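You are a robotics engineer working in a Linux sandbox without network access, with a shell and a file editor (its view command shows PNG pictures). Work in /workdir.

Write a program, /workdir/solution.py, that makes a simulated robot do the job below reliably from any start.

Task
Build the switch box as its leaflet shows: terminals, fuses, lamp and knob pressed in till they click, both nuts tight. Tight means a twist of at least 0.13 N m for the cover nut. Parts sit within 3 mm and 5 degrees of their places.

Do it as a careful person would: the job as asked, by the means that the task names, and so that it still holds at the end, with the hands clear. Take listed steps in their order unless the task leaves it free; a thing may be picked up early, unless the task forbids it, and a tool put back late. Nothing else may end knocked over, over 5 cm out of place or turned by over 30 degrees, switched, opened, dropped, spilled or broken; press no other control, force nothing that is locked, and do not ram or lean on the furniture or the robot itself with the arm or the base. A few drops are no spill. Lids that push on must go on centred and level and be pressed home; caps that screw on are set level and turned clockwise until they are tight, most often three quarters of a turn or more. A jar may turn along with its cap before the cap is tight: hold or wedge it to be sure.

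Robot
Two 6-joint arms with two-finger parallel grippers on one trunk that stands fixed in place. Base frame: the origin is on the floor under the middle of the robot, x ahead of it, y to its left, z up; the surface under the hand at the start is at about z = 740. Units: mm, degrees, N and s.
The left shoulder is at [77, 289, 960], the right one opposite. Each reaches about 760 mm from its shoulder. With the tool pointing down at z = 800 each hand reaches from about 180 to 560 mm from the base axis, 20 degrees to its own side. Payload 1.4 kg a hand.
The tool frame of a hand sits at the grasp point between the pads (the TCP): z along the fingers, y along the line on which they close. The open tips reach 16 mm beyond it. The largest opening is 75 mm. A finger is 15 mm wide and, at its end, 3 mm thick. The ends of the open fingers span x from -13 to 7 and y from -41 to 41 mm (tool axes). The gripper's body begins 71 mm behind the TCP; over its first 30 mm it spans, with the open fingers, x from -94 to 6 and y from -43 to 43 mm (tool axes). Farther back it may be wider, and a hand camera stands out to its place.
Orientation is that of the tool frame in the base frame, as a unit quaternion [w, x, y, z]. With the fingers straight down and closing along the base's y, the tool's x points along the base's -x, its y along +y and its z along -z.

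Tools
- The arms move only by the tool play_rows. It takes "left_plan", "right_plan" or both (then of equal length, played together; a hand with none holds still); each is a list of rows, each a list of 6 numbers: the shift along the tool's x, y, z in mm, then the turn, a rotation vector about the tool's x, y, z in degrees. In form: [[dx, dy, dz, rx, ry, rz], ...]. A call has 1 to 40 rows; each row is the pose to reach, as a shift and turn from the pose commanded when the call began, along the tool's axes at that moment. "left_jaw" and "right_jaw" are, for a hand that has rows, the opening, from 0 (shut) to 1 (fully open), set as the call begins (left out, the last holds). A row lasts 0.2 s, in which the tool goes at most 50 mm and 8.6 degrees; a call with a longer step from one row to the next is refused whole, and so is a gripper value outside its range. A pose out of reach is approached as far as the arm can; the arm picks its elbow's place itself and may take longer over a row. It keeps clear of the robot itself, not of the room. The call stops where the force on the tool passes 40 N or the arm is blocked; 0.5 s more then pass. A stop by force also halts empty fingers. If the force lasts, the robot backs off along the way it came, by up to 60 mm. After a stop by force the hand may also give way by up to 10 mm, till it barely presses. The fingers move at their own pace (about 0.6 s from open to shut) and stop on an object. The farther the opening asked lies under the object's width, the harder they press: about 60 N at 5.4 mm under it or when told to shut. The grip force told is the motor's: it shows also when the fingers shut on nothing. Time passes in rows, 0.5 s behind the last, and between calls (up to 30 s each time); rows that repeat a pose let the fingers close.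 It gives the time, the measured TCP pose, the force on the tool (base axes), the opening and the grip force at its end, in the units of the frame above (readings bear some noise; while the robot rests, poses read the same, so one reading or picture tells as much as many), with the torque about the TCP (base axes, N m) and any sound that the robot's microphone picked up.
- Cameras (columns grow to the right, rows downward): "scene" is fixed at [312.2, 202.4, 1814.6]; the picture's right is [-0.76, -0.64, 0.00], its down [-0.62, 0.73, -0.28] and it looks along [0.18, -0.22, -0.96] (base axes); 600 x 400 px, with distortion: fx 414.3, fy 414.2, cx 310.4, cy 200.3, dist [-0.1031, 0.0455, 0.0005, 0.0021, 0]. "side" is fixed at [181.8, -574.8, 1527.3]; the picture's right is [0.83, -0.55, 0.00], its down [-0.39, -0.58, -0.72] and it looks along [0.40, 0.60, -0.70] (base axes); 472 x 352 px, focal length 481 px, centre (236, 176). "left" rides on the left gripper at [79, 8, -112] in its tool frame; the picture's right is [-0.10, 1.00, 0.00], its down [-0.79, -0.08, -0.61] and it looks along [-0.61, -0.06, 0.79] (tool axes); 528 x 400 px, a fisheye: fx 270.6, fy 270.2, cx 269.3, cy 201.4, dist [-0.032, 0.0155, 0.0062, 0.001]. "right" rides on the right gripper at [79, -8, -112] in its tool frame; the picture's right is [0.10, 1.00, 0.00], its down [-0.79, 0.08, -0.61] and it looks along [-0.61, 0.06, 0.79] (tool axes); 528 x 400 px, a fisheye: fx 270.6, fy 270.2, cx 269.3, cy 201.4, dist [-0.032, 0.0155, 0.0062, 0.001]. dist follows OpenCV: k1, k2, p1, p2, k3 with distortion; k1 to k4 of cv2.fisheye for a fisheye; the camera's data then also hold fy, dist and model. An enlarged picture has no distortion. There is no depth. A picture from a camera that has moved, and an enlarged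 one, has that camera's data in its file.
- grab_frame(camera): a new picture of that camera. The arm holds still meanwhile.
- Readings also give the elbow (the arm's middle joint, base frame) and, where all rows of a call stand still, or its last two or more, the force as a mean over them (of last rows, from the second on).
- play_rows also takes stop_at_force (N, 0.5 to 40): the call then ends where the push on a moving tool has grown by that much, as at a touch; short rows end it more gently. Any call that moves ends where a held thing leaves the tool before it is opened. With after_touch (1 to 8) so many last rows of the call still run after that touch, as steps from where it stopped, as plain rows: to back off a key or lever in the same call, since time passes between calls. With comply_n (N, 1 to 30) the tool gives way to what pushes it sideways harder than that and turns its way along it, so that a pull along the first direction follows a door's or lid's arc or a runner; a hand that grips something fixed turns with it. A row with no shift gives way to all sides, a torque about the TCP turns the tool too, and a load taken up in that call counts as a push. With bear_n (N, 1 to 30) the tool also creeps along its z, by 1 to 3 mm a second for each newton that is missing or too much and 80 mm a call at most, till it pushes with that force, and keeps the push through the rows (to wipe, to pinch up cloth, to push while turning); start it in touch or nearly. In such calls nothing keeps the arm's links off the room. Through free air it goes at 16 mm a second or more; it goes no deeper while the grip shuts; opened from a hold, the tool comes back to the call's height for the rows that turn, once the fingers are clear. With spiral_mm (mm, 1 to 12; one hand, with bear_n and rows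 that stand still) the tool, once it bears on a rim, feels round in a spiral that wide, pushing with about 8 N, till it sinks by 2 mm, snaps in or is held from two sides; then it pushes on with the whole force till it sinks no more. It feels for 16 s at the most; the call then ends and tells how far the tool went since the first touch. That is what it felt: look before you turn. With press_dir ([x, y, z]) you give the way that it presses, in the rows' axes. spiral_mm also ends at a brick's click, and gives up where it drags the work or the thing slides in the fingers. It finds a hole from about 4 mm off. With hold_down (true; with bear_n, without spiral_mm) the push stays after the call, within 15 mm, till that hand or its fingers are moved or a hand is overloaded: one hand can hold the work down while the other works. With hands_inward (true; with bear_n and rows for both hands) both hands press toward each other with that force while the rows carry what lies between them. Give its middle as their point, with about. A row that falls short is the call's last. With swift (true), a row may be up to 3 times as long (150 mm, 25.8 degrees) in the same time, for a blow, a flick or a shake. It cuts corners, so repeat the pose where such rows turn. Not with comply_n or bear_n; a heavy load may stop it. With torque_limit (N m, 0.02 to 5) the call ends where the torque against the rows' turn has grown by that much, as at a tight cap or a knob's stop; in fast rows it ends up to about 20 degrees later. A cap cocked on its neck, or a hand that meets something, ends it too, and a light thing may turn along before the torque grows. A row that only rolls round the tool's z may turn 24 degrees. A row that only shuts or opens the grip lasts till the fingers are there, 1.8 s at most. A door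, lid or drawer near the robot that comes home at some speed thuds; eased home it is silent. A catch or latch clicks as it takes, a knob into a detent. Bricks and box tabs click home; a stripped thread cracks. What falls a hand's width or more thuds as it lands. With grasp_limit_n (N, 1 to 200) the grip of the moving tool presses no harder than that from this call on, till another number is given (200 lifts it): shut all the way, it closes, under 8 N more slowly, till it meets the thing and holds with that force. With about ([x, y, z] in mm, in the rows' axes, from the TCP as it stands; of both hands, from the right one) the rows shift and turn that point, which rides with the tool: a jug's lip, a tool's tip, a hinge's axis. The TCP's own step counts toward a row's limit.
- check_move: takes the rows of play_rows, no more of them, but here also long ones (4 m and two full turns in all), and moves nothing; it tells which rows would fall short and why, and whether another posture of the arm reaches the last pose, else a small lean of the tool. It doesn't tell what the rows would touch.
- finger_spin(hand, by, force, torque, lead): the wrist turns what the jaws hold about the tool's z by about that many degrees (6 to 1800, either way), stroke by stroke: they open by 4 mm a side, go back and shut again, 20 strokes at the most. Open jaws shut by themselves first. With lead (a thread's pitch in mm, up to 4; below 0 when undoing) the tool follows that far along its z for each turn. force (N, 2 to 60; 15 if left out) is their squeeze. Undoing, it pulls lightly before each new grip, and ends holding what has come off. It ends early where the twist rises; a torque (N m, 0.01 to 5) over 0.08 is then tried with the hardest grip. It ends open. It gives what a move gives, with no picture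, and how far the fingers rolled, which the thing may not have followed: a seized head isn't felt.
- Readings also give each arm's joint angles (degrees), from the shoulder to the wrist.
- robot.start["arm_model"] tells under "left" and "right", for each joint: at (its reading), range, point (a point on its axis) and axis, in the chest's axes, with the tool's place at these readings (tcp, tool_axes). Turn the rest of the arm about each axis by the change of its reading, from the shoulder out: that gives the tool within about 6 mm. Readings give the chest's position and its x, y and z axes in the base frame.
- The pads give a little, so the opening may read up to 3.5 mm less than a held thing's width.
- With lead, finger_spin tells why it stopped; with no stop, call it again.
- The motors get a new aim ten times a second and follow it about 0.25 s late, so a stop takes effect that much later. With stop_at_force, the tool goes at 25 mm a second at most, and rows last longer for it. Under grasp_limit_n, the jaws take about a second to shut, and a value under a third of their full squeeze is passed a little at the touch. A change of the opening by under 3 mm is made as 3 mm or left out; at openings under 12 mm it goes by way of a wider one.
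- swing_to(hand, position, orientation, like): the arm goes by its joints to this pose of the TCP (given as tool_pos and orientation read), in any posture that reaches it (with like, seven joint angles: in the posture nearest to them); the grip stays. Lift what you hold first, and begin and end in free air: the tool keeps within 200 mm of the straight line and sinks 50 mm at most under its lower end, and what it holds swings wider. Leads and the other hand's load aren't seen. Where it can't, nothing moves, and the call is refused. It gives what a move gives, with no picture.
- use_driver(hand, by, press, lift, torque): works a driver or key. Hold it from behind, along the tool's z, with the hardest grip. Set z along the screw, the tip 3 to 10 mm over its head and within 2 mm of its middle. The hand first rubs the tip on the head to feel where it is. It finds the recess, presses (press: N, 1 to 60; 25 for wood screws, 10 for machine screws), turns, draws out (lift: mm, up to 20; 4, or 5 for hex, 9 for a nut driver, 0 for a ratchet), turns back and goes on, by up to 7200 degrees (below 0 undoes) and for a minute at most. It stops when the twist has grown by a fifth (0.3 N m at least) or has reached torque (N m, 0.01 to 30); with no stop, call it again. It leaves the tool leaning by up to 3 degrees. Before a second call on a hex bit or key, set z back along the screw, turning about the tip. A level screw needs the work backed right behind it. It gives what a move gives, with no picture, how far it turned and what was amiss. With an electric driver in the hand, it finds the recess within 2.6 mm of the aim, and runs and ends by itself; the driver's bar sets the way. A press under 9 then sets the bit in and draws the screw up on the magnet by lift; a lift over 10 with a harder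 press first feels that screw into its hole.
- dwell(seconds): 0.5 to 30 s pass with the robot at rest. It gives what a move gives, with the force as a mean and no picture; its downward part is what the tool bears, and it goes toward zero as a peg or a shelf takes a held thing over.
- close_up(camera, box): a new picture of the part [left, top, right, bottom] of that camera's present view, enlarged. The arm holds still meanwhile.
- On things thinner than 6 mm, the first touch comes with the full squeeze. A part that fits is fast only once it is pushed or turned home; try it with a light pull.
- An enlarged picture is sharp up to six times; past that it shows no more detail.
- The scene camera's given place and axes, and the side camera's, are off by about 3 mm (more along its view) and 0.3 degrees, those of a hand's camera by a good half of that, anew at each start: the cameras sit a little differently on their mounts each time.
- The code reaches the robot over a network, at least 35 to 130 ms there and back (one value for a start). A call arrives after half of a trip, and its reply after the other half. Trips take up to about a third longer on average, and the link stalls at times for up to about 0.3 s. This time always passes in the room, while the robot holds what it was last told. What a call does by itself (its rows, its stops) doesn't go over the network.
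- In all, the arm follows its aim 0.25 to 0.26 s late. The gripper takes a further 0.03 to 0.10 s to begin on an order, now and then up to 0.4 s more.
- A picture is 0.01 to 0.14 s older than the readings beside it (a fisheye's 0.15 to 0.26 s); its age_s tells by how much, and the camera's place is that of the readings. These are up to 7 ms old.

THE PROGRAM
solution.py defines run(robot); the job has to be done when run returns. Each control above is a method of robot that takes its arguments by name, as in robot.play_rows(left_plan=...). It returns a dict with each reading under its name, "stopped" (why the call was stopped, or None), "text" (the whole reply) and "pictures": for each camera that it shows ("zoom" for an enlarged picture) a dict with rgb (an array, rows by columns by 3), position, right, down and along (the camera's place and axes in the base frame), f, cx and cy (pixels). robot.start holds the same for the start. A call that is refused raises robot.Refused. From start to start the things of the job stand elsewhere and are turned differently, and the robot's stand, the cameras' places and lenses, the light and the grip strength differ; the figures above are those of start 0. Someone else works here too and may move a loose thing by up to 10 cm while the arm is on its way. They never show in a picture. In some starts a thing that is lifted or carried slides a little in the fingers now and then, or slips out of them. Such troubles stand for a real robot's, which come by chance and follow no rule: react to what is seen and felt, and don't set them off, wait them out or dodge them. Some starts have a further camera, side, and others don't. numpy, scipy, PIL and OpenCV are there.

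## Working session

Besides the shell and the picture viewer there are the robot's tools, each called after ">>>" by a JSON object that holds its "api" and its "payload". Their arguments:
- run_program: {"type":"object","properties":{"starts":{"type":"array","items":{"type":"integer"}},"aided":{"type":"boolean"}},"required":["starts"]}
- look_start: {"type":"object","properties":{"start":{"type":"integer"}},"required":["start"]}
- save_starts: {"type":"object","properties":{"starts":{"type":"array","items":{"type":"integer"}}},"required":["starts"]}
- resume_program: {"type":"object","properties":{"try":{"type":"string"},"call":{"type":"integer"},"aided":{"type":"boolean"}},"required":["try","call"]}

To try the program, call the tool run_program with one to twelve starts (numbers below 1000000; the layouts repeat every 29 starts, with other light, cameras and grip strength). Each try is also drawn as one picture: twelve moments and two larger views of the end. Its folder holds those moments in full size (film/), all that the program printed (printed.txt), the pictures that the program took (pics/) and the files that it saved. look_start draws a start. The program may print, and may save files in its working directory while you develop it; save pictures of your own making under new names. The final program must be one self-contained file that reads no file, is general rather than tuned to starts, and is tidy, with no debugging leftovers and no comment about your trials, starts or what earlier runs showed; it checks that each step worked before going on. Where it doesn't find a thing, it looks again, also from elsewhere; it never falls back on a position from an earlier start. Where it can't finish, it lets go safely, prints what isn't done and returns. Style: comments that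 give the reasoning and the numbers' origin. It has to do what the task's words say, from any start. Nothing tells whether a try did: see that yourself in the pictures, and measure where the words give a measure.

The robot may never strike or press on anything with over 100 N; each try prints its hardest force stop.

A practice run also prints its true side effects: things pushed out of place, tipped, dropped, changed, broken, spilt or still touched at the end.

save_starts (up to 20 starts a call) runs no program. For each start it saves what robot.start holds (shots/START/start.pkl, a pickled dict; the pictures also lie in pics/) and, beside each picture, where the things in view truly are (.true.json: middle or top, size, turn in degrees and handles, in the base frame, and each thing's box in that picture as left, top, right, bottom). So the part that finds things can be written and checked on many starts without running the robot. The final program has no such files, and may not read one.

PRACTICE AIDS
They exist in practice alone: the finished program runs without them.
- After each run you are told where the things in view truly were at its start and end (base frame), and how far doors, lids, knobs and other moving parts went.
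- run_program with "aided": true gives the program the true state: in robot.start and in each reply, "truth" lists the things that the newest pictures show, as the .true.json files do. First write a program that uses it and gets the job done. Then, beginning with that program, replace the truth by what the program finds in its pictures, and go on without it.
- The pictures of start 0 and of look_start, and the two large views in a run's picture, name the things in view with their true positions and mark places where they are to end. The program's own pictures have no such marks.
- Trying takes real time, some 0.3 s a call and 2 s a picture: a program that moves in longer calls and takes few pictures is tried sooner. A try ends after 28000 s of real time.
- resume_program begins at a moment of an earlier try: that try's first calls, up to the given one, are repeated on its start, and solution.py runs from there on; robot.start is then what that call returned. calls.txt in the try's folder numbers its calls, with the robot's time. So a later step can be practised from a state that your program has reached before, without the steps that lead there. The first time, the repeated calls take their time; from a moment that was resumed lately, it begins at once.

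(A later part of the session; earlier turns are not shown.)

```bash
cd /workdir && cat lib/job.py
```

```text
from hands import *

# ----------------------------------------------------------------------------------------------------
# The job
# ----------------------------------------------------------------------------------------------------


def leaflet():
    """The parts with their seats, in the leaflet's order. The heights follow from the shapes."""
    steps = [(Part(name + ' terminal', TERMINAL, tone), Seat((RAIL_X, y, 18.6), 'click', 8.2, 3, Y))
             for name, tone, y in zip(('green', 'blue', 'grey'), ('green', 'blue', 'pale'), SLOTS)]
    steps += [(Part('fuse carrier', FUSE, 'pale'), Seat((RAIL_X, y, 22.4), 'click', 9.3, 8.6)) for y in HOLDERS]
    steps += [(Part('cable grommet', GROMMET, 'dark'), Seat((NOTCH_X, y, 29.3), 'push', 21.3, 0, X, (0.45, 2.5, 1.2, 1.5), 7))
              for y in (NOTCH_Y, -NOTCH_Y)]
    steps += [(Part('cover panel', COVER, 'pale'), Seat((0, 0, COVER_TOP), 'push', 16, 0, within=(0.6, 2.5, 0.8, 0.35), gap=4.5))]
    steps += [(Part('cover nut', NUT, 'brass'), Seat((0, y, 52.0), 'thread', 13.5, 6.1, within=(0.6, 3, 1.2, 3), gap=4.5))
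              for y in STUDS]
    steps += [(Part('fluted knob', KNOB, 'dark'), Seat((*SHAFT, 53.7), 'click', 9.3, 3, within=(0.6, 2.5, 1.2, 3))),
              (Part('pilot lamp', LAMP, 'red'), Seat((*LAMP_HOLE, 44.8), 'click', 15.8, 3, within=(0.6, 2.5, 1.2, 3)))]
    return steps


def patch(x0, x1, y0, y1):
    """A grid of points on the board's level."""
    return np.array(list(itertools.product(np.linspace(x0, x1, 30), np.linspace(y0, y1, 50), [BOARD_TOP])))


class Job:
    def __init__(self, robot):
        self.robot, self.steps = robot, leaflet()
        self.bench = Bench([part for part, _ in self.steps])
        self.hands = {arm: Hand(arm, self.bench) for arm in (Arm(robot, side) for side in SIDE)}
        self.troubles = Mishap, Blocked, robot.Refused
        self.correction = np.eye(4)         # of the scene camera's place

    # Finding

    def overview(self):
        """An enlarged scene picture of the board and a margin round it."""
        (x, y), (dx, dy) = self.bench.board[:2, 3], BOARD_HALF + 75
        view = scene_view(self.robot, patch(x - dx, x + dx - 30, y - dy, y + dy), 5.5, 2.0)
        view.T = self.correction @ view.T
        return view

    def glances(self):
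        """Views of the room in the arms' reach: from the scene camera, then from the hands."""
        for _ in range(2):
            yield scene_view(self.robot, patch(330, 720, -300, 330), 2.5, 1.0)
        for arm in self.hands:
            arm.swing(ik(arm.hand, pointing((400, 60 * SIDE[arm.hand], BOARD_TOP + 250), lean=10)))
            view = arm.look(patch(400, 640, -230, 270))
            arm.swing(self.hands[arm].parked)
            yield view

    def find_board(self):
        """Finds the box and the board round it. The board's height corrects the scene camera's."""
        bench = self.bench
        for glance in self.glances():
            fit = locate(glance, BOX, shift((520, 20, BOARD_TOP)), 160)
            if fit.found > 0.45:
                bench.board = bench.box = fit.T
                view = self.overview()
                board = locate(view, GROUND, fit.T, 20, 8).T
                self.correction = shift(Z * (BOARD_TOP - board[2, 3]))
                bench.board, bench.box, view.T = self.correction @ board, self.correction @ board, self.correction @ view.T
                return view
        raise Mishap('the box is not to be seen')

    def missing(self):
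        return [part for part in self.bench.parts if part.T is None]

    def find_missing(self, view, spot, ghosts=()):
        """Looks for the missing parts in a view; for the cover, round a spot, on its rest or on the board."""
        bench = self.bench
        if bench.cover.T is None:
            fit = max((locate(view, COVER.shape, frame(bench.board[:3, :3], (*spot[:2], BOARD_TOP + z + COVER_TOP - RIM)), 120)
                       for z in (NEST_TOP, 0)), key=lambda fit: fit.found)
            bench.cover.T = fit.T if fit.found > 0.45 else None
        Finder(view, bench, [part for part in self.missing() if part is not bench.cover]).find(ghosts)
        trace('SURVEY missing', [p.name for p in self.missing()], view=view, items=[(p.kind.shape, p.T) for p in bench.parts if p.T is not None] + [(BOX, bench.box)])

    def survey(self, view=None):
        """Finds the box and all loose parts anew with the scene camera. Both arms have to be parked."""
        bench, view = self.bench, view or self.overview()
        shape, T = bench.landmark()
        fit = locate(view, shape, T, 120)
        trace('survey box', fit.found, untwist(inv(T) @ fit.T))
        if fit.found < 0.45:
            raise Mishap('the box is not to be seen')
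        bench.move_box(T, fit.T)
        for part in bench.parts:
            part.T = part.T if part.seated else None
        self.find_missing(view, apply(bench.board, (*COVER_REST, 0)), bench.ghosts)

    def seek(self, last_seen=()):
        """Looks for what is still missing with the hands' cameras: where parts were last seen, then all over the board."""
        bench = self.bench
        grid = [(x, y, 0) for y in (-290, -100, 100, 290) for x in (-110, 70)]
        for spot in [*filter(bench.vacant, last_seen), *apply(bench.board, grid)]:
            if self.missing():
                self.find_missing(self.use(list(self.hands)[int(spot[1] < 0)]).look_over(spot, 125), spot)

    # Working

    def use(self, arm):
        """The hand of an arm, once the other one is out of its way."""
        for other, hand in self.hands.items():
            if other is not arm:
                hand.park()
        return self.hands[arm]

    def plan(self, name, seat, failed):
        """The moves that bring a loose part of this name to a seat, the nearest one if it can be taken.

        Where none can be taken with room to spare, one is shoved into the open first."""
        bench, arms, plans = self.bench, list(self.hands), []
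        parts = [part for part in bench.parts if part.name == name and not part.seated and part.T is not None]
        for part in sorted(parts, key=lambda part: norm((bench.box @ seat.T - part.T)[:3, 3])):
            plans.append(Planner(bench, arms, part).plan(seat, failed))
            trace('PLAN', name, plans[-1][0], [__import__('devtools').describe(move, bench.box) for move in plans[-1][1]])
            if plans[-1][0] < LAST_RESORT and part.misses < 2:
                return plans[-1][1]
        for part in parts:
            shove = part.kind is not COVER and part.shoves < 3 and best_shove(bench, arms, part)
            if shove:
                trace('PLAN shove', name, shove[0].hand, shove[1][:3, 3], shove[2][:3, 3], shove[1][:3, 2], shove[1][:3, 1])
                self.use(shove[0]).shove(part, *shove[1:])
                raise Mishap('the %s had to be shoved into the open' % name)
        if not any(moves for _, moves in plans):
            raise Mishap('no %s is %s' % (name, 'in reach' if parts else 'to be seen'))
        return min(plans, key=lambda plan: plan[0])[1]

    def recover(self):
        """Clears the hands away and finds everything anew."""
        for hand in self.hands.values():
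            hand.withdraw()
        last_seen = [part.T[:3, 3] for part in self.bench.parts if part.T is not None]
        self.survey()
        self.seek(last_seen)

    def install(self, name, seat):
        """Brings a part to a seat, makes it fast and sees that it is home. Goes on from wherever a mishap leaves it."""
        move, failed, troubled = None, [], False
        self.bench.ghosts.clear()
        for _ in range(12):
            try:
                if troubled:
                    self.recover()
                    troubled = False
                if not (move and move.part.seated):
                    for move in self.plan(name, seat, failed):
                        hand = self.use(move.arm)
                        if not hand.pick(move.part, move):
                            break
                        if not move.last:
                            hand.lay(move)
                    if not hand.part:
                        continue
                    hand.insert(seat, move)
                if seat.fastening == 'thread':
                    # The grasp that has brought a nut may be a poor one for turning it.
                    move = [move, *Planner(self.bench, list(self.hands), move.part).plan(seat, failed)[1]][-1]
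                    trace('PLAN turning', __import__('devtools').describe(move, self.bench.box))
                return self.finish(seat, move)
            except self.troubles as trouble:
                print('%s: %s' % (name, trouble))
                trace('TROUBLE', name, trouble)
                troubled = True
                failed += [(move.arm, move.index)] if move else []
        return False

    def finish(self, seat, move):
        """Works on a seated part till it is fast and a picture shows it home. Returns whether that was achieved."""
        part, heights = move.part, []
        for _ in range(8):
            heights.append(self.use(move.arm).inspect(part, seat, move))
            # A click may have gone unheard: short of it a part stands 1 mm or more too high, which several pictures tell.
            silent = seat.fastening == 'click' and len(heights) > 2 and np.median(heights) < 0.7
            part.done = part.fast and heights[-1] < 2 or silent
            if part.done:
                break
            if seat.fastening == 'thread':
                part.fast = False
                self.use(move.arm).screw(part, seat, move, heights[-1])
            elif push := best_push(self.bench, list(self.hands), part):
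                self.use(push[0]).push(part, seat, push[1], heights[-1])
        return part.done

    def prepare(self):
        for arm, hand in self.hands.items():
            arm.swing(hand.parked)
        self.survey(self.find_board())
        for hand in self.hands.values():
            if not self.use(hand.arm).calibrate():
                raise Mishap('the %s hand does not find the box' % hand.arm.hand)
        self.seek()

    def do(self):
        self.prepare()
        for part, seat in self.steps:
            checkpoint(self, part.name)
            if not self.install(part.name, seat):
                return


def run(robot):
    job = Job(robot)
    try:
        job.do()
    except job.troubles as trouble:
        print(trouble)
    for hand in job.hands.values():
        try:
            hand.withdraw()
        except job.troubles as trouble:
            print(trouble)
    undone = [part.name for part in job.bench.parts if not part.done]
    print('Not done: ' + ', '.join(undone) if undone else 'The switch box is built.')
```

```bash
cd /workdir && sed -n 1,280p lib/hands.py
```

```text
from finding import *

# ----------------------------------------------------------------------------------------------------
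# What the hands do
# ----------------------------------------------------------------------------------------------------

PARKED = np.array([50, -15, 98, 80, 0, 0.0])     # the left arm's joints beside the board, out of the cameras' way
PADS = (TIP - 5) * Z                            # about where the pads hold a part
LIGHT_GRIP, HARDEST_GRIP = 15, 200              # limits in N; the fingers slip on a nut at about 0.006 N m for each N
STEADY_PUSH, CLICK_FORCES = 8, (14, 20, 25, 30, 35)     # N; with friction, the last reads close to the robot's stop at 40
PITCH, NUT_ROOM = 1.0, 9.0                      # an M6 thread; how much the fingers open to go back
TIGHTENING = 0.2                                # N m: half as much again as the task asks


class Mishap(Exception):
    """A step did not go as meant; the bench has to be looked at anew."""


class Hand:
    """An arm at the bench, and the part that it holds."""

    def __init__(self, arm, bench):
        self.arm, self.bench, self.parked = arm, bench, PARKED * [SIDE[arm.hand], 1, 1, 1, 1, 1]
        # The part, its pose in the tool's frame, its width, and the tool's pose when it took the part.
        self.part, self.grip, self.width, self.taken_at = None, None, 0, None

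    # Going about

    def clearance(self, T, opening):
        gaps = self.bench.gripper_clearance(T, [opening], self.part)
        if self.part:
            gaps += self.bench.clearance(apply(T @ self.grip, self.part.kind.shape.skin), self.part)
        return min(gaps)

    def travel(self, q, opening=None):
        """Goes to the joints q through free air, the shoulder raising the arm on the way as far as is needed."""
        arm = self.arm
        if not arm.aim_known:
            arm.swing(arm.q)
        wide = max(arm.opening, opening or 0)
        enough = min(20, *(self.clearance(arm.tool(end), wide) - 1 for end in (arm.q, q)))
        for bump in (0, 3, 6, 10, 15, 22, 30):
            n = int(max((np.abs(q - arm.q) / [3.5, 3.5, 3.5, 5, 5, 6]).max(), bump / 1.5)) + 2
            share = (1 - np.cos(np.pi * np.arange(1, n + 1) / n)) / 2
            path = arm.q + np.outer(share, q - arm.q) - np.outer(np.sin(np.pi * share) ** 0.6 * bump, np.eye(6)[1])
            path[-1] = q
            if all(self.clearance(arm.tool(step), wide) > enough for step in path):
                break
        arm.follow(path, opening)

    def hover(self, T, opening=None):
        self.travel(self.arm.joints(self.arm.lifted(T, LIFT)), opening)

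    def park(self):
        if np.abs(self.arm.q - self.parked).max() > 8:
            self.travel(self.parked)
        self.arm.aim_known = False      # when the robot stops the other arm, it resets this one's aim too

    # Looking

    def look(self, points, but=None, margin=0):
        """A picture of these points in which the hand's load and all things but one count as screens."""
        view = self.arm.look(points, margin)
        view.screens += [(part.kind.shape, part.T, 1.0) for part in self.bench.parts
                         if part is not but and part is not self.part and part.T is not None
                         and view.inside(view.project(part.T[:3, 3]), -150 - 10 * part.kind.radius)]
        if self.part and self.part is not but:
            view.screens.append((self.part.kind.shape, self.arm.tool() @ self.grip, 2.5))
        return view

    def sight(self, spot):
        """Learns where the tool and the box truly are from what shows of the box round a spot."""
        arm = self.arm
        shape, T = self.bench.landmark()
        eye, points = arm.camera()[:3, 3], apply(T, shape.points)
        # A cover in the hand hides all but the box's near wall, so that has to show from end to end.
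        for cone, doubt in ((48, 0), (60, 3)) if self.part is self.bench.cover else ((30, 0), (42, 3)):
            view = self.look(np.vstack([points[angle(points - eye, spot - eye) < cone], spot]), margin=50)
            view.screens = [screen for screen in view.screens if screen[0] is not shape]
            view.screens += [] if shape is BOX else [(BOX, self.bench.box, 0.5)]
            seen = arm.learn(view, shape, T, play=self.bench.doubt + doubt)
            if seen is not None:
                self.bench.move_box(T, seen)
                trace('box', untwist(inv(self.bench.board) @ self.bench.box))
                return
        raise Mishap('the %s hand does not find the box' % arm.hand)

    def viewpoints(self, spot, distances):
        """The joints at which the camera sees a spot past the open fingers, from one of these distances."""
        arm, poses = self.arm, []
        for yaw, lean, far in itertools.product(range(-120, 121, 20), range(-10, 51, 10), distances):
            T = pointing((0, 0, 0), yaw, lean)
            T = shift(spot - apply(T @ arm.mount, unit((0, -0.3, 1)) * far)) @ T
            if joint_room(ik(arm.hand, T)) > 7 and trunk_room(T) > 0 and T[2, 3] > BOARD_TOP + 115 and T[0, 3] < spot[0] + 40:
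                poses.append(T)
        return np.reshape([arm.joints(T) for T in poses], (-1, 6))

    def calibrate(self):
        """Learns the arm's errors from its own fingers and from views of the box in very different postures."""
        arm, joints = self.arm, self.viewpoints(apply(self.bench.box, 30 * Z), (230, 280))
        apart, found = 1000 - np.abs(joints[:, 3:] - [40, 0, 0]).sum(axis=1), 0
        for _ in range(9):
            q = joints[apart.argmax()]
            apart = np.minimum(apart, norm((joints - q) * [2, 2, 1, 1, 1.5, 0.5]))
            self.travel(q, FULL_OPENING)
            if not found:
                view = arm.look(apply(arm.tool(), [(0, y, z) for y in (-55, 55) for z in (-15, 20)]))
                view.screens = []
                arm.learn(view, gripper_shape(arm.opening), np.eye(4), on_hand=True)
            view = self.look(apply(self.bench.box, BOX.corners), margin=0 if found else 150)
            found += arm.learn(view, BOX, self.bench.box) is not None
            if found == 5:
                return True
        return found > 1

    def overhead(self, spot, distances):
        """The joints from which the camera sees a spot from as straight above as the arm can get."""
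        return min(self.viewpoints(spot, distances), default=self.arm.q,
                   key=lambda q: angle(self.arm.camera(q)[:3, 3] - spot, Z) + 0.1 * abs(q[5]))

    def look_over(self, spot, radius):
        """A picture of all that is round a spot."""
        self.travel(self.overhead(spot, (300, 340)), FULL_OPENING)
        return self.look(spot + np.array([rot(Z * a) @ X * radius for a in range(0, 360, 45)]))

    def refit(self, part, starts, deviations):
        """The fit to a new picture of a part that should lie near one of these poses, the first by preference."""
        shape, fits = part.kind.shape, []
        view = self.look(apply(starts[0], shape.corners), part, 30)
        view.screens += [(BOX, self.bench.box, 0.5), (FIXTURES, self.bench.board, 0.3)]
        scale = view.f / norm((view.T - starts[0])[:3, 3])
        for T in starts:
            spread = level_spread(T, *deviations)
            tries = [T] + search(view, shape, T, 2.5 * max(deviations[:2]) * scale, (-8, 0, 8), 3)
            fits += [Fit([view], shape, start, spread, prior=T) for start in tries]
            for fit in fits[-len(tries):]:
                fit.worth = fit.evidence(view, 1.6 * scale) * (1 if T is starts[0] else 0.85) - 0.15 * fit.strain
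        fit = max(fits, key=lambda fit: fit.worth)
        trace('refit', part.name, fit.count, fit.found, fit.strain, fit.T[:3, 3], (fit.T - starts[0])[:3, 3], rvec(fit.T @ inv(starts[0])), np.array([f.worth for f in fits]), view=view, items=[(shape, fit.T)])
        return fit

    def holding(self):
        """Whether the fingers stand as they should on the part. The pads give by about 1 mm."""
        return abs(self.arm.opening + 1 - self.width) < 3

    def check_grip(self):
        """Measures how the part sits in the fingers. The pads square it; it can shift only in their plane."""
        arm, shape = self.arm, self.part.kind.shape
        if not self.holding():
            raise Mishap('the %s is not in the fingers' % self.part.name)
        view = self.look(apply(arm.tool() @ self.grip, shape.corners), self.part, 40)
        view.screens.append((BOX, self.bench.box, 0.5))

        def best(swings, doubt, reach):
            spread = spread_in(inv(self.grip) @ shift(PADS), (3, 0.5, 3, 1, doubt, 1))
            priors = [arm.tool() @ turn(Y * swing, PADS) @ self.grip for swing in swings]
            fits = [Fit([view], shape, start, spread, prior=T) for T in priors for start in [T] + search(view, shape, T, reach, count=2)]
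            return max(fits, key=lambda fit: fit.found - 0.005 * fit.strain)
        # An outline tells a swing badly from a shift, and the part has seldom swung.
        fit = best((0,), 1.5, 30)
        if fit.found < 0.65:
            # Among many poses a wrong one may fit passably, so a big slide has to fit much better.
            slid = best(range(-30, 31, 10), 6, 90)
            fit = slid if slid.found > max(0.55, fit.found + 0.12) else fit
        trace('grip', self.part.name, arm.opening, fit.count, fit.found, fit.strain, untwist(shift(-PADS) @ inv(arm.tool()) @ fit.T @ inv(self.grip) @ shift(PADS)), view=view, items=[(shape, fit.T)])
        if fit.found < 0.35:
            raise Mishap('the %s does not sit in the fingers as it should' % self.part.name)
        self.grip = inv(arm.tool()) @ fit.T

    # Taking and leaving

    def reachable(self, T, opening, part, leeway):
        """Whether the tool can be at T to hold the part. Its clearance has a margin, which `leeway` takes back."""
        ground, fixed, _ = self.bench.gripper_clearance(T, [opening], part)
        return self.arm.room(T) > 0 and min(ground, fixed) > -leeway

    def approach(self, part, tool, opening):
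        """Hovers over a tool pose and looks at the part again. Returns that pose put right, or None if it is far off."""
        kind, lies = part.kind, part.T
        self.hover(tool, opening)
        # From above, a small part looks much the same when it is turned over, end for end.
        flipped = [] if kind is COVER else [lies @ turn(180 * X)]
        fit = self.refit(part, [lies] + flipped, (4, 1.5, 0.7 if angle(kind.up(lies), Z) < 1 else 4, 6))
        if fit.found < 0.42:
            self.bench.ghosts.append((kind, lies[:3, 3]))
            raise Mishap('the %s is not where it was' % part.name)
        part.T = kind.nearest_twin(fit.T, lies)
        change = untwist(inv(lies) @ part.T)
        return part.T @ inv(lies) @ tool if norm(change[:3]) < 9 and norm(change[3:]) < 12 else None

    def shove(self, part, start, end):
        """Pushes a part along with the fingertips."""
        T = self.approach(part, start, SHOVE_OPENING)
        if T is not None:
            aside = shift((T - start)[:3, 3] * [1, 1, 0])
            part.misses, part.shoves = 0, part.shoves + 1
            self.arm.go(aside @ start, 30)
            self.arm.go(aside @ end, 30)
            trace('shoved', self.arm.miss(aside @ end), self.arm.force)
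            self.rise()

    def pick(self, part, move):
        """Takes a part. Returns False, with its pose put right, if it does not lie as the move needs it."""
        arm, kind = self.arm, part.kind
        opening = min(move.width + move.room, FULL_OPENING)
        T = self.approach(part, move.start @ move.grasp, opening)
        if T is None:
            return False
        part.misses += 1
        above = arm.lifted(T, apply(part.T, kind.shape.corners)[:, 2].max() - apply(T, TIP * Z)[2] + 7)
        arm.go(above)
        arm.settle(above, TIP * Z, (min(1.5, move.room / 6), 4, 2, 2), 3)
        arm.go(T, 25)
        arm.settle(T, TIP * Z, (2, 2, 2.5, 2.5), 2)
        miss = arm.miss(T, TIP * Z)
        trace('at grasp', miss)
        if norm(miss[:3]) > 6:
            raise Mishap('the fingers meet something at the %s' % part.name)
        # The pads centre and square the part; what the tool misses in their plane stays.
        off = untwist(shift(-PADS) @ inv(arm.tool()) @ T @ shift(PADS)) * [1, 0, 1, 0, 1, 0]
        self.grip, self.width = shift(PADS) @ twist(off) @ shift(-PADS) @ inv(move.grasp), move.width
        arm.jaws(0, grasp_limit_n=HARDEST_GRIP)
        trace('shut', arm.opening, arm.squeeze)
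        if not self.holding():
            arm.jaws(opening)
            raise Mishap('the fingers miss the %s' % part.name)
        self.part, self.taken_at, part.T, part.misses = part, T, None, 0
        arm.load = kind.weight, self.grip[:3, 3]
        self.rise()
        return True

    def rise(self):
        self.arm.go(self.arm.lifted(self.arm.tool(), LIFT), 50)

    def relax(self):
        self.arm.ramp(self.arm.slack_aim(), int(np.abs(self.arm.aim - self.arm.q).max() / 5) + 1)

    def release(self):
        """Takes the strain off the arm, opens the fingers as far as there is room and draws them straight up."""
        arm, part = self.arm, self.part
        arm.load = 0, None
        self.relax()
        roomy = (room for room in RELEASE_ROOM if min(self.bench.gripper_clearance(arm.tool(), [self.width + room], part)) > 1)
        arm.jaws(self.width + next(roomy, RELEASE_ROOM[-1]), grasp_limit_n=HARDEST_GRIP)
        self.part = None
        self.rise()

    def placing(self, end, tilts):
        """The tool's pose for putting the part, as it is held now, at `end`, with the first tilt that leaves room."""
        corners = self.part.kind.shape.corners
        for leeway, tilt in itertools.product((1, 3.5), tilts):
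            T = end @ inv(self.grip) @ turn(Y * tilt, self.grip[:3, 3])
            T = shift(Z * (apply(end, corners)[:, 2].min() - apply(T @ self.grip, corners)[:, 2].min())) @ T
            if self.reachable(T, self.width, self.part, leeway):
                return T
        raise Mishap('the %s has slid too far in the fingers' % self.part.name)

    def carry(self, end, tilts=(0,)):
        """Carries the part to above the pose `end` and checks how it is held. Returns the tool's pose at `end`."""
        T = self.placing(end, tilts)
        for _ in range(2):
            self.hover(T)
            self.check_grip()
            before, T = T, self.placing(end, tilts)
            if norm(rvec(inv(before) @ T)) < 8:
                break
        return T

    def lay(self, move):
        """Lays the part down to take it anew. On the board it may land a little tilted, and then falls flat."""
        arm, part = self.arm, self.part
        T = self.carry(move.end, (0,) if move.nested else (0, 4, -4, 8, -8, 12, -12))
        foot = apply(inv(T), move.end[:3, 3] - Z * 10)
        if move.nested:
            arm.learn(self.look(apply(move.end, 2 * part.kind.shape.corners)), FIXTURES, self.bench.board, play=0.7)
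        above = arm.raised(T, foot, 5) if not move.nested else shift(Z * 14) @ T
        arm.go(above)
        arm.settle(above, foot, (1.2, 3, 2, 2) if move.nested else (5, 3, 2, 5), 3)
        if move.nested:
            arm.go(shift(-Z * 2) @ T, 20)
```

```bash
cd /workdir && sed -n 280,540p lib/hands.py
```

```text
            arm.go(shift(-Z * 2) @ T, 20)
        else:
            arm.play(arm.lowering(2.5 - arm.miss(T, foot)[2], foot))
        miss = arm.miss(T, foot)
        trace('laid', miss, arm.force)
        self.release()
        part.T = shift(-miss[:3] * [1, 1, 0]) @ move.end

    def put_back(self):
        """Sets the part down where it was taken, however it sits in the fingers now."""
        points = apply(self.taken_at @ self.grip, self.part.kind.shape.skin)
        T = shift(Z * max(0, (self.bench.floor(points, self.part) - points[:, 2]).max() - 1)) @ self.taken_at
        self.hover(T)
        self.arm.go(T, 30)
        self.release()

    def withdraw(self):
        """Leaves off whatever was going on, with the fingers empty, and parks."""
        arm = self.arm
        if self.part and (self.part.seated or arm.opening < 5):
            self.release()
        elif self.clearance(arm.tool(), arm.opening) < 20:
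            self.relax()
            self.rise()
        if self.part:
            self.put_back()
        self.park()

    # Seating

    def land(self, seat, end, aside):
        """Lines the part up over `end` (box's frame), a little aside, and lowers it past the first touch.

        Returns the tool's pose when the part is home and the part's foot in the tool's frame, or None if the arm
        would not stand where it should."""
        arm, bench = self.arm, self.bench

        def poised():
            foot = apply(self.grip, self.part.kind.foot)
            return arm.raised(bench.box @ shift(aside + Z * seat.entry) @ end @ inv(self.grip), foot, seat.gap), foot
        for _ in range(3):
            self.sight((bench.box @ end)[:3, 3])
            if norm(arm.miss(*poised())[:3]) < 6:
                break
            arm.go(poised()[0])
        self.check_grip()
        above, foot = poised()
        if norm(arm.miss(above, foot)[3:]) > 8 or arm.settle(above, foot, seat.within, 7) > 2.5:
            return None
        arm.play(arm.lowering(seat.gap + 7 - arm.miss(above, foot)[2], foot))
        bench.doubt = 2.0
        trace('landed', aside, arm.miss(bench.box @ end @ inv(self.grip), foot), arm.force, arm.q)
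        return bench.box @ shift(aside) @ end @ inv(self.grip), foot

    def press(self, home, point, force, height=0.0):
        """Presses down toward a height over the pose `home`. Returns the height that a point of the tool gets to."""
        self.arm.ramp(self.arm.pressing(shift(Z * height) @ home, point, force), 3)
        trace('press', force, self.arm.miss(home, point), self.arm.force, self.arm.sounds)
        return FLEX * force - self.arm.miss(home, point)[2]

    def enter(self, seat, end):
        """Gets the part started on its seat, trying a little to each side in turn, and slides it as far as it goes."""
        arm, landing = self.arm, None
        # A picture errs most along the line of sight.
        step = 1.5 * unit((end - end @ inv(self.grip) @ arm.mount)[:3, 3] * [1, 1, 0]) if seat.tight is None else 0.6 * seat.tight
        for aside in np.outer((0, 1, -1, 0, 2, -2, 3, -3), step):
            if not landing:
                self.carry(self.bench.box @ end)
            arm.sounds.clear()
            landing = self.land(seat, end, aside)
            if landing:
                home, foot = landing
                height, deep = -arm.miss(home, foot)[2], seat.entry - 1.8
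                # A chamfer may need a push to guide the part in.
                for force in (2, 7) if seat.fastening == 'click' else (2,):
                    if height > deep:
                        height = self.press(home, foot, force, seat.entry - 2)
                if height > deep or norm(arm.miss(home, foot)[:2]) > 5:
                    self.relax()
                    arm.go(arm.raised(shift(Z * seat.entry) @ home, foot, seat.gap), 25)
                    # A part that has slipped in after all, and caught, keeps the hand down.
                    height = -arm.miss(home, foot)[2]
                    trace('backed off', height, arm.force, arm.sounds)
                if height < deep:
                    if height > seat.loose + 3:
                        arm.go(shift(Z * seat.loose) @ home, 25)
                        trace('slid', arm.miss(home, foot), arm.force)
                    return home, foot
            else:
                self.rise()
        raise Mishap('the %s does not go in' % self.part.name)

    def press_home(self, seat, home, point):
        """Presses a part home; one that is to click, harder and harder till it does."""
        if seat.fastening != 'click':
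            self.press(home, point, 5)
            return
        pushing = False
        for force in itertools.takewhile(lambda _: not self.clicked(), CLICK_FORCES):
            try:
                if not pushing:
                    self.press(home, point, STEADY_PUSH)
                pushing = True
                if not self.clicked():
                    self.arm.pulse(force - STEADY_PUSH, point)
                    trace('press', force, self.arm.miss(home, point), self.arm.force, self.arm.sounds)
            except Blocked:
                pushing = False     # the robot ends a hard push by itself, which may well have been enough
                trace('press', force, 'BLOCKED', self.arm.sounds)

    def clicked(self):
        return any('snap' in sound for sound in self.arm.sounds)

    def insert(self, seat, move):
        """Puts the part on its seat, presses it home and leaves it there."""
        part, end = self.part, inv(self.bench.box) @ move.end
        if seat.fastening == 'thread':
            end = seat.T @ turn(Z * np.mean(self.stroke_ends(seat, move)))
        home, foot = self.enter(seat, end)
        part.T, part.seated = self.bench.box @ end, True
        move.end = part.T
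        self.press_home(seat, home, foot)
        self.release()
        part.fast = seat.fastening == 'push' or seat.fastening == 'click' and self.clicked()

    def inspect(self, part, seat, move):
        """Looks how a seated part stands, from where the hand seated it or else from above. Returns its height."""
        q = self.arm.joints(self.arm.lifted(frame(move.end[:3, :3], part.T[:3, 3]) @ move.grasp, LIFT))
        for q in (q, self.overhead(part.T[:3, 3], (200, 240))):
            if np.abs(q - self.arm.q).max() > 12:
                self.travel(q)
            part.seated = part.kind is not COVER        # the cover is not to be checked against itself
            try:
                self.sight(part.T[:3, 3])
            except Mishap:
                continue
            finally:
                part.seated = True
            home = part.kind.nearest_twin(self.bench.box @ seat.T, part.T)
            # One picture can't tell a height from a shift toward the camera; but the seat leaves little room to shift.
            fit = self.refit(part, [shift(Z * share * seat.entry) @ home for share in (0, 0.5)], (0.3, 3, 0.7, 1.5))
            off = untwist(inv(home) @ fit.T)
            trace('INSPECT', part.name, off, fit.found)
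            if fit.found > 0.35 and norm(off[:2]) < 3:
                # The cover's holes have some play on the studs, about as much as a picture errs.
                part.T = home @ twist(off * [0.5, 0.5, 0, 0, 0, 0.5 * (not part.kind.round)])
                return off[2]
        part.seated = part.fast = False
        raise Mishap('the %s is not on its seat' % part.name)

    def push(self, part, seat, T, height):
        """Presses a part home that stands `height` mm over its seat, with the shut fingers at about the pose T."""
        arm = self.arm
        self.hover(T, 0)
        self.sight(part.T[:3, 3])
        home = shift(apply(part.T, part.kind.crown) - apply(T, TIP_EDGE)) @ T
        above = arm.raised(shift(Z * max(height, 0)) @ home, TIP_EDGE, 5)
        arm.go(above)
        arm.settle(above, TIP_EDGE, (1.2, 3, 3, 5), 4)
        arm.sounds.clear()
        arm.play(arm.lowering(9 - arm.miss(above, TIP_EDGE)[2], TIP_EDGE))
        self.bench.doubt = 2.0
        self.press_home(seat, home, TIP_EDGE)
        self.relax()
        self.rise()
        part.fast = part.fast or seat.fastening == 'push' or self.clicked()

    # Screwing

    def stroke_ends(self, seat, move):
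        """The nut's yaws between which the arm can follow it, held by the move's grasp, and keep clear."""
        T = self.bench.box @ seat.T
        start, span = (value[0] for value in strokes(self.arm, T, move.grasp[None]))
        ends = []
        for sense in (1, -1):
            yaws = start - span / 2 + sense * np.arange(0, min(span / 2 - 3, 81), 8)
            clear = itertools.takewhile(lambda yaw: self.reachable(T @ turn(Z * yaw) @ move.grasp, move.width + NUT_ROOM, move.part, 1.5), yaws)
            ends.append([yaws[0], *clear][-1])
        return ends

    def screw(self, nut, seat, move, height):
        """Turns a nut down that stands `height` mm over its seat, and tightens it.

        It is run down by a grip so light that the fingers slip on it before the box would turn along."""
        arm, bench = self.arm, self.bench
        first, last = self.stroke_ends(seat, move)
        foot, opening, bias = apply(inv(move.grasp), NUT.foot), move.width + NUT_ROOM, np.zeros(3)
        if first - last < 30:
            raise Mishap('there is no room to turn the nut')

        def pose(yaw, offset=(0, 0, 0)):
            return shift(offset) @ bench.box @ shift(Z * (max(height, 0) + 0.5)) @ seat.T @ turn(Z * yaw) @ move.grasp

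        def sweep(start, end, step, offset=np.zeros(3)):
            share = np.linspace(0, 1, int(abs(end - start) / step) + 3)[1:]
            share = share / 2 + (1 - np.cos(np.pi * share)) / 4
            return [arm.joints(pose(start + (end - start) * s, offset * s)) for s in share]
        height, self.width = min(height - 0.5, seat.loose), move.width
        self.hover(pose(first), opening)
        self.sight(nut.T[:3, 3])
        arm.go(pose(first, Z * 14))
        arm.settle(pose(first, Z * 14), foot, (1.5, 4, 2, 5), 3)
        arm.go(pose(first), 25)
        for count in itertools.count(1):
            if norm(arm.miss(pose(first), foot)[:3]) > 3:
                arm.settle(pose(first), foot, (2, 2, 3, 8), 3)
            bench.doubt, reached = 2.0, last
            if height > 0.3:
                arm.load = -5, foot
                arm.follow([arm.q] * 4 + sweep(first, last, 12), 0, rests=2, swift=True, grasp_limit_n=LIGHT_GRIP)
                trace('stroke', count, height, arm.miss(pose(last), foot), arm.torque, arm.force, arm.opening, arm.squeeze)
                # Fingers that slip round the nut also slide down it.
                height = min(height, 0 if height < 2 and arm.miss(pose(last), foot)[2] > 6 else np.inf)
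            else:
                # A stop late in a stroke may have another cause; a tight nut stops the next one as it begins.
                reached = first - self.tighten(nut, move, first - last)
                if first - reached < 25:
                    nut.fast = True
                    self.release()
                    return
                self.part, arm.load = None, (0, None)
                self.relax()
            held, arm.load = self.holding(), (0, None)
            height -= PITCH * (first - reached) / 360
            # The quick way back ends a little off, and always alike.
            arm.follow([arm.q] * 2 + sweep(reached, first, 16, bias), opening, swift=True)
            bias = np.clip(bias + 0.4 * arm.miss(pose(first), foot)[:3], -5, 5)
            trace('back', arm.miss(pose(first), foot), bias)
            if not held:
                raise Mishap('the fingers miss the nut')
            if height < -1:
                self.rise()
                return
            if count % 5 == 0 or height <= 0.3:
                self.sight(nut.T[:3, 3])

    def tighten(self, nut, move, span):
        """One slow stroke with the hardest grip, pressing so that the box stays. Returns how far it turns."""
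        arm, foot = self.arm, apply(inv(move.grasp), NUT.foot)
        arm.jaws(0, grasp_limit_n=HARDEST_GRIP)
        self.part, self.grip, start = nut, inv(move.grasp), arm.tool()
        arm.load = -12, foot
        arm.follow([arm.q], rests=1)
        try:
            arm.follow([arm.joints(turn(-Z * degrees, apply(start, foot)) @ start) for degrees in np.arange(4, span, 4)],
                       torque_limit=TIGHTENING)
        except Blocked as stop:
            trace('tighten stop', stop, arm.torque, arm.force, arm.squeeze, arm.miss(start, foot), arm.sounds)
            if 'torque' not in str(stop) or not self.holding():
                raise
            return arm.miss(start)[5]
        trace('tighten free', arm.torque, arm.force, arm.squeeze, arm.miss(start, foot), arm.sounds)
        return span
```

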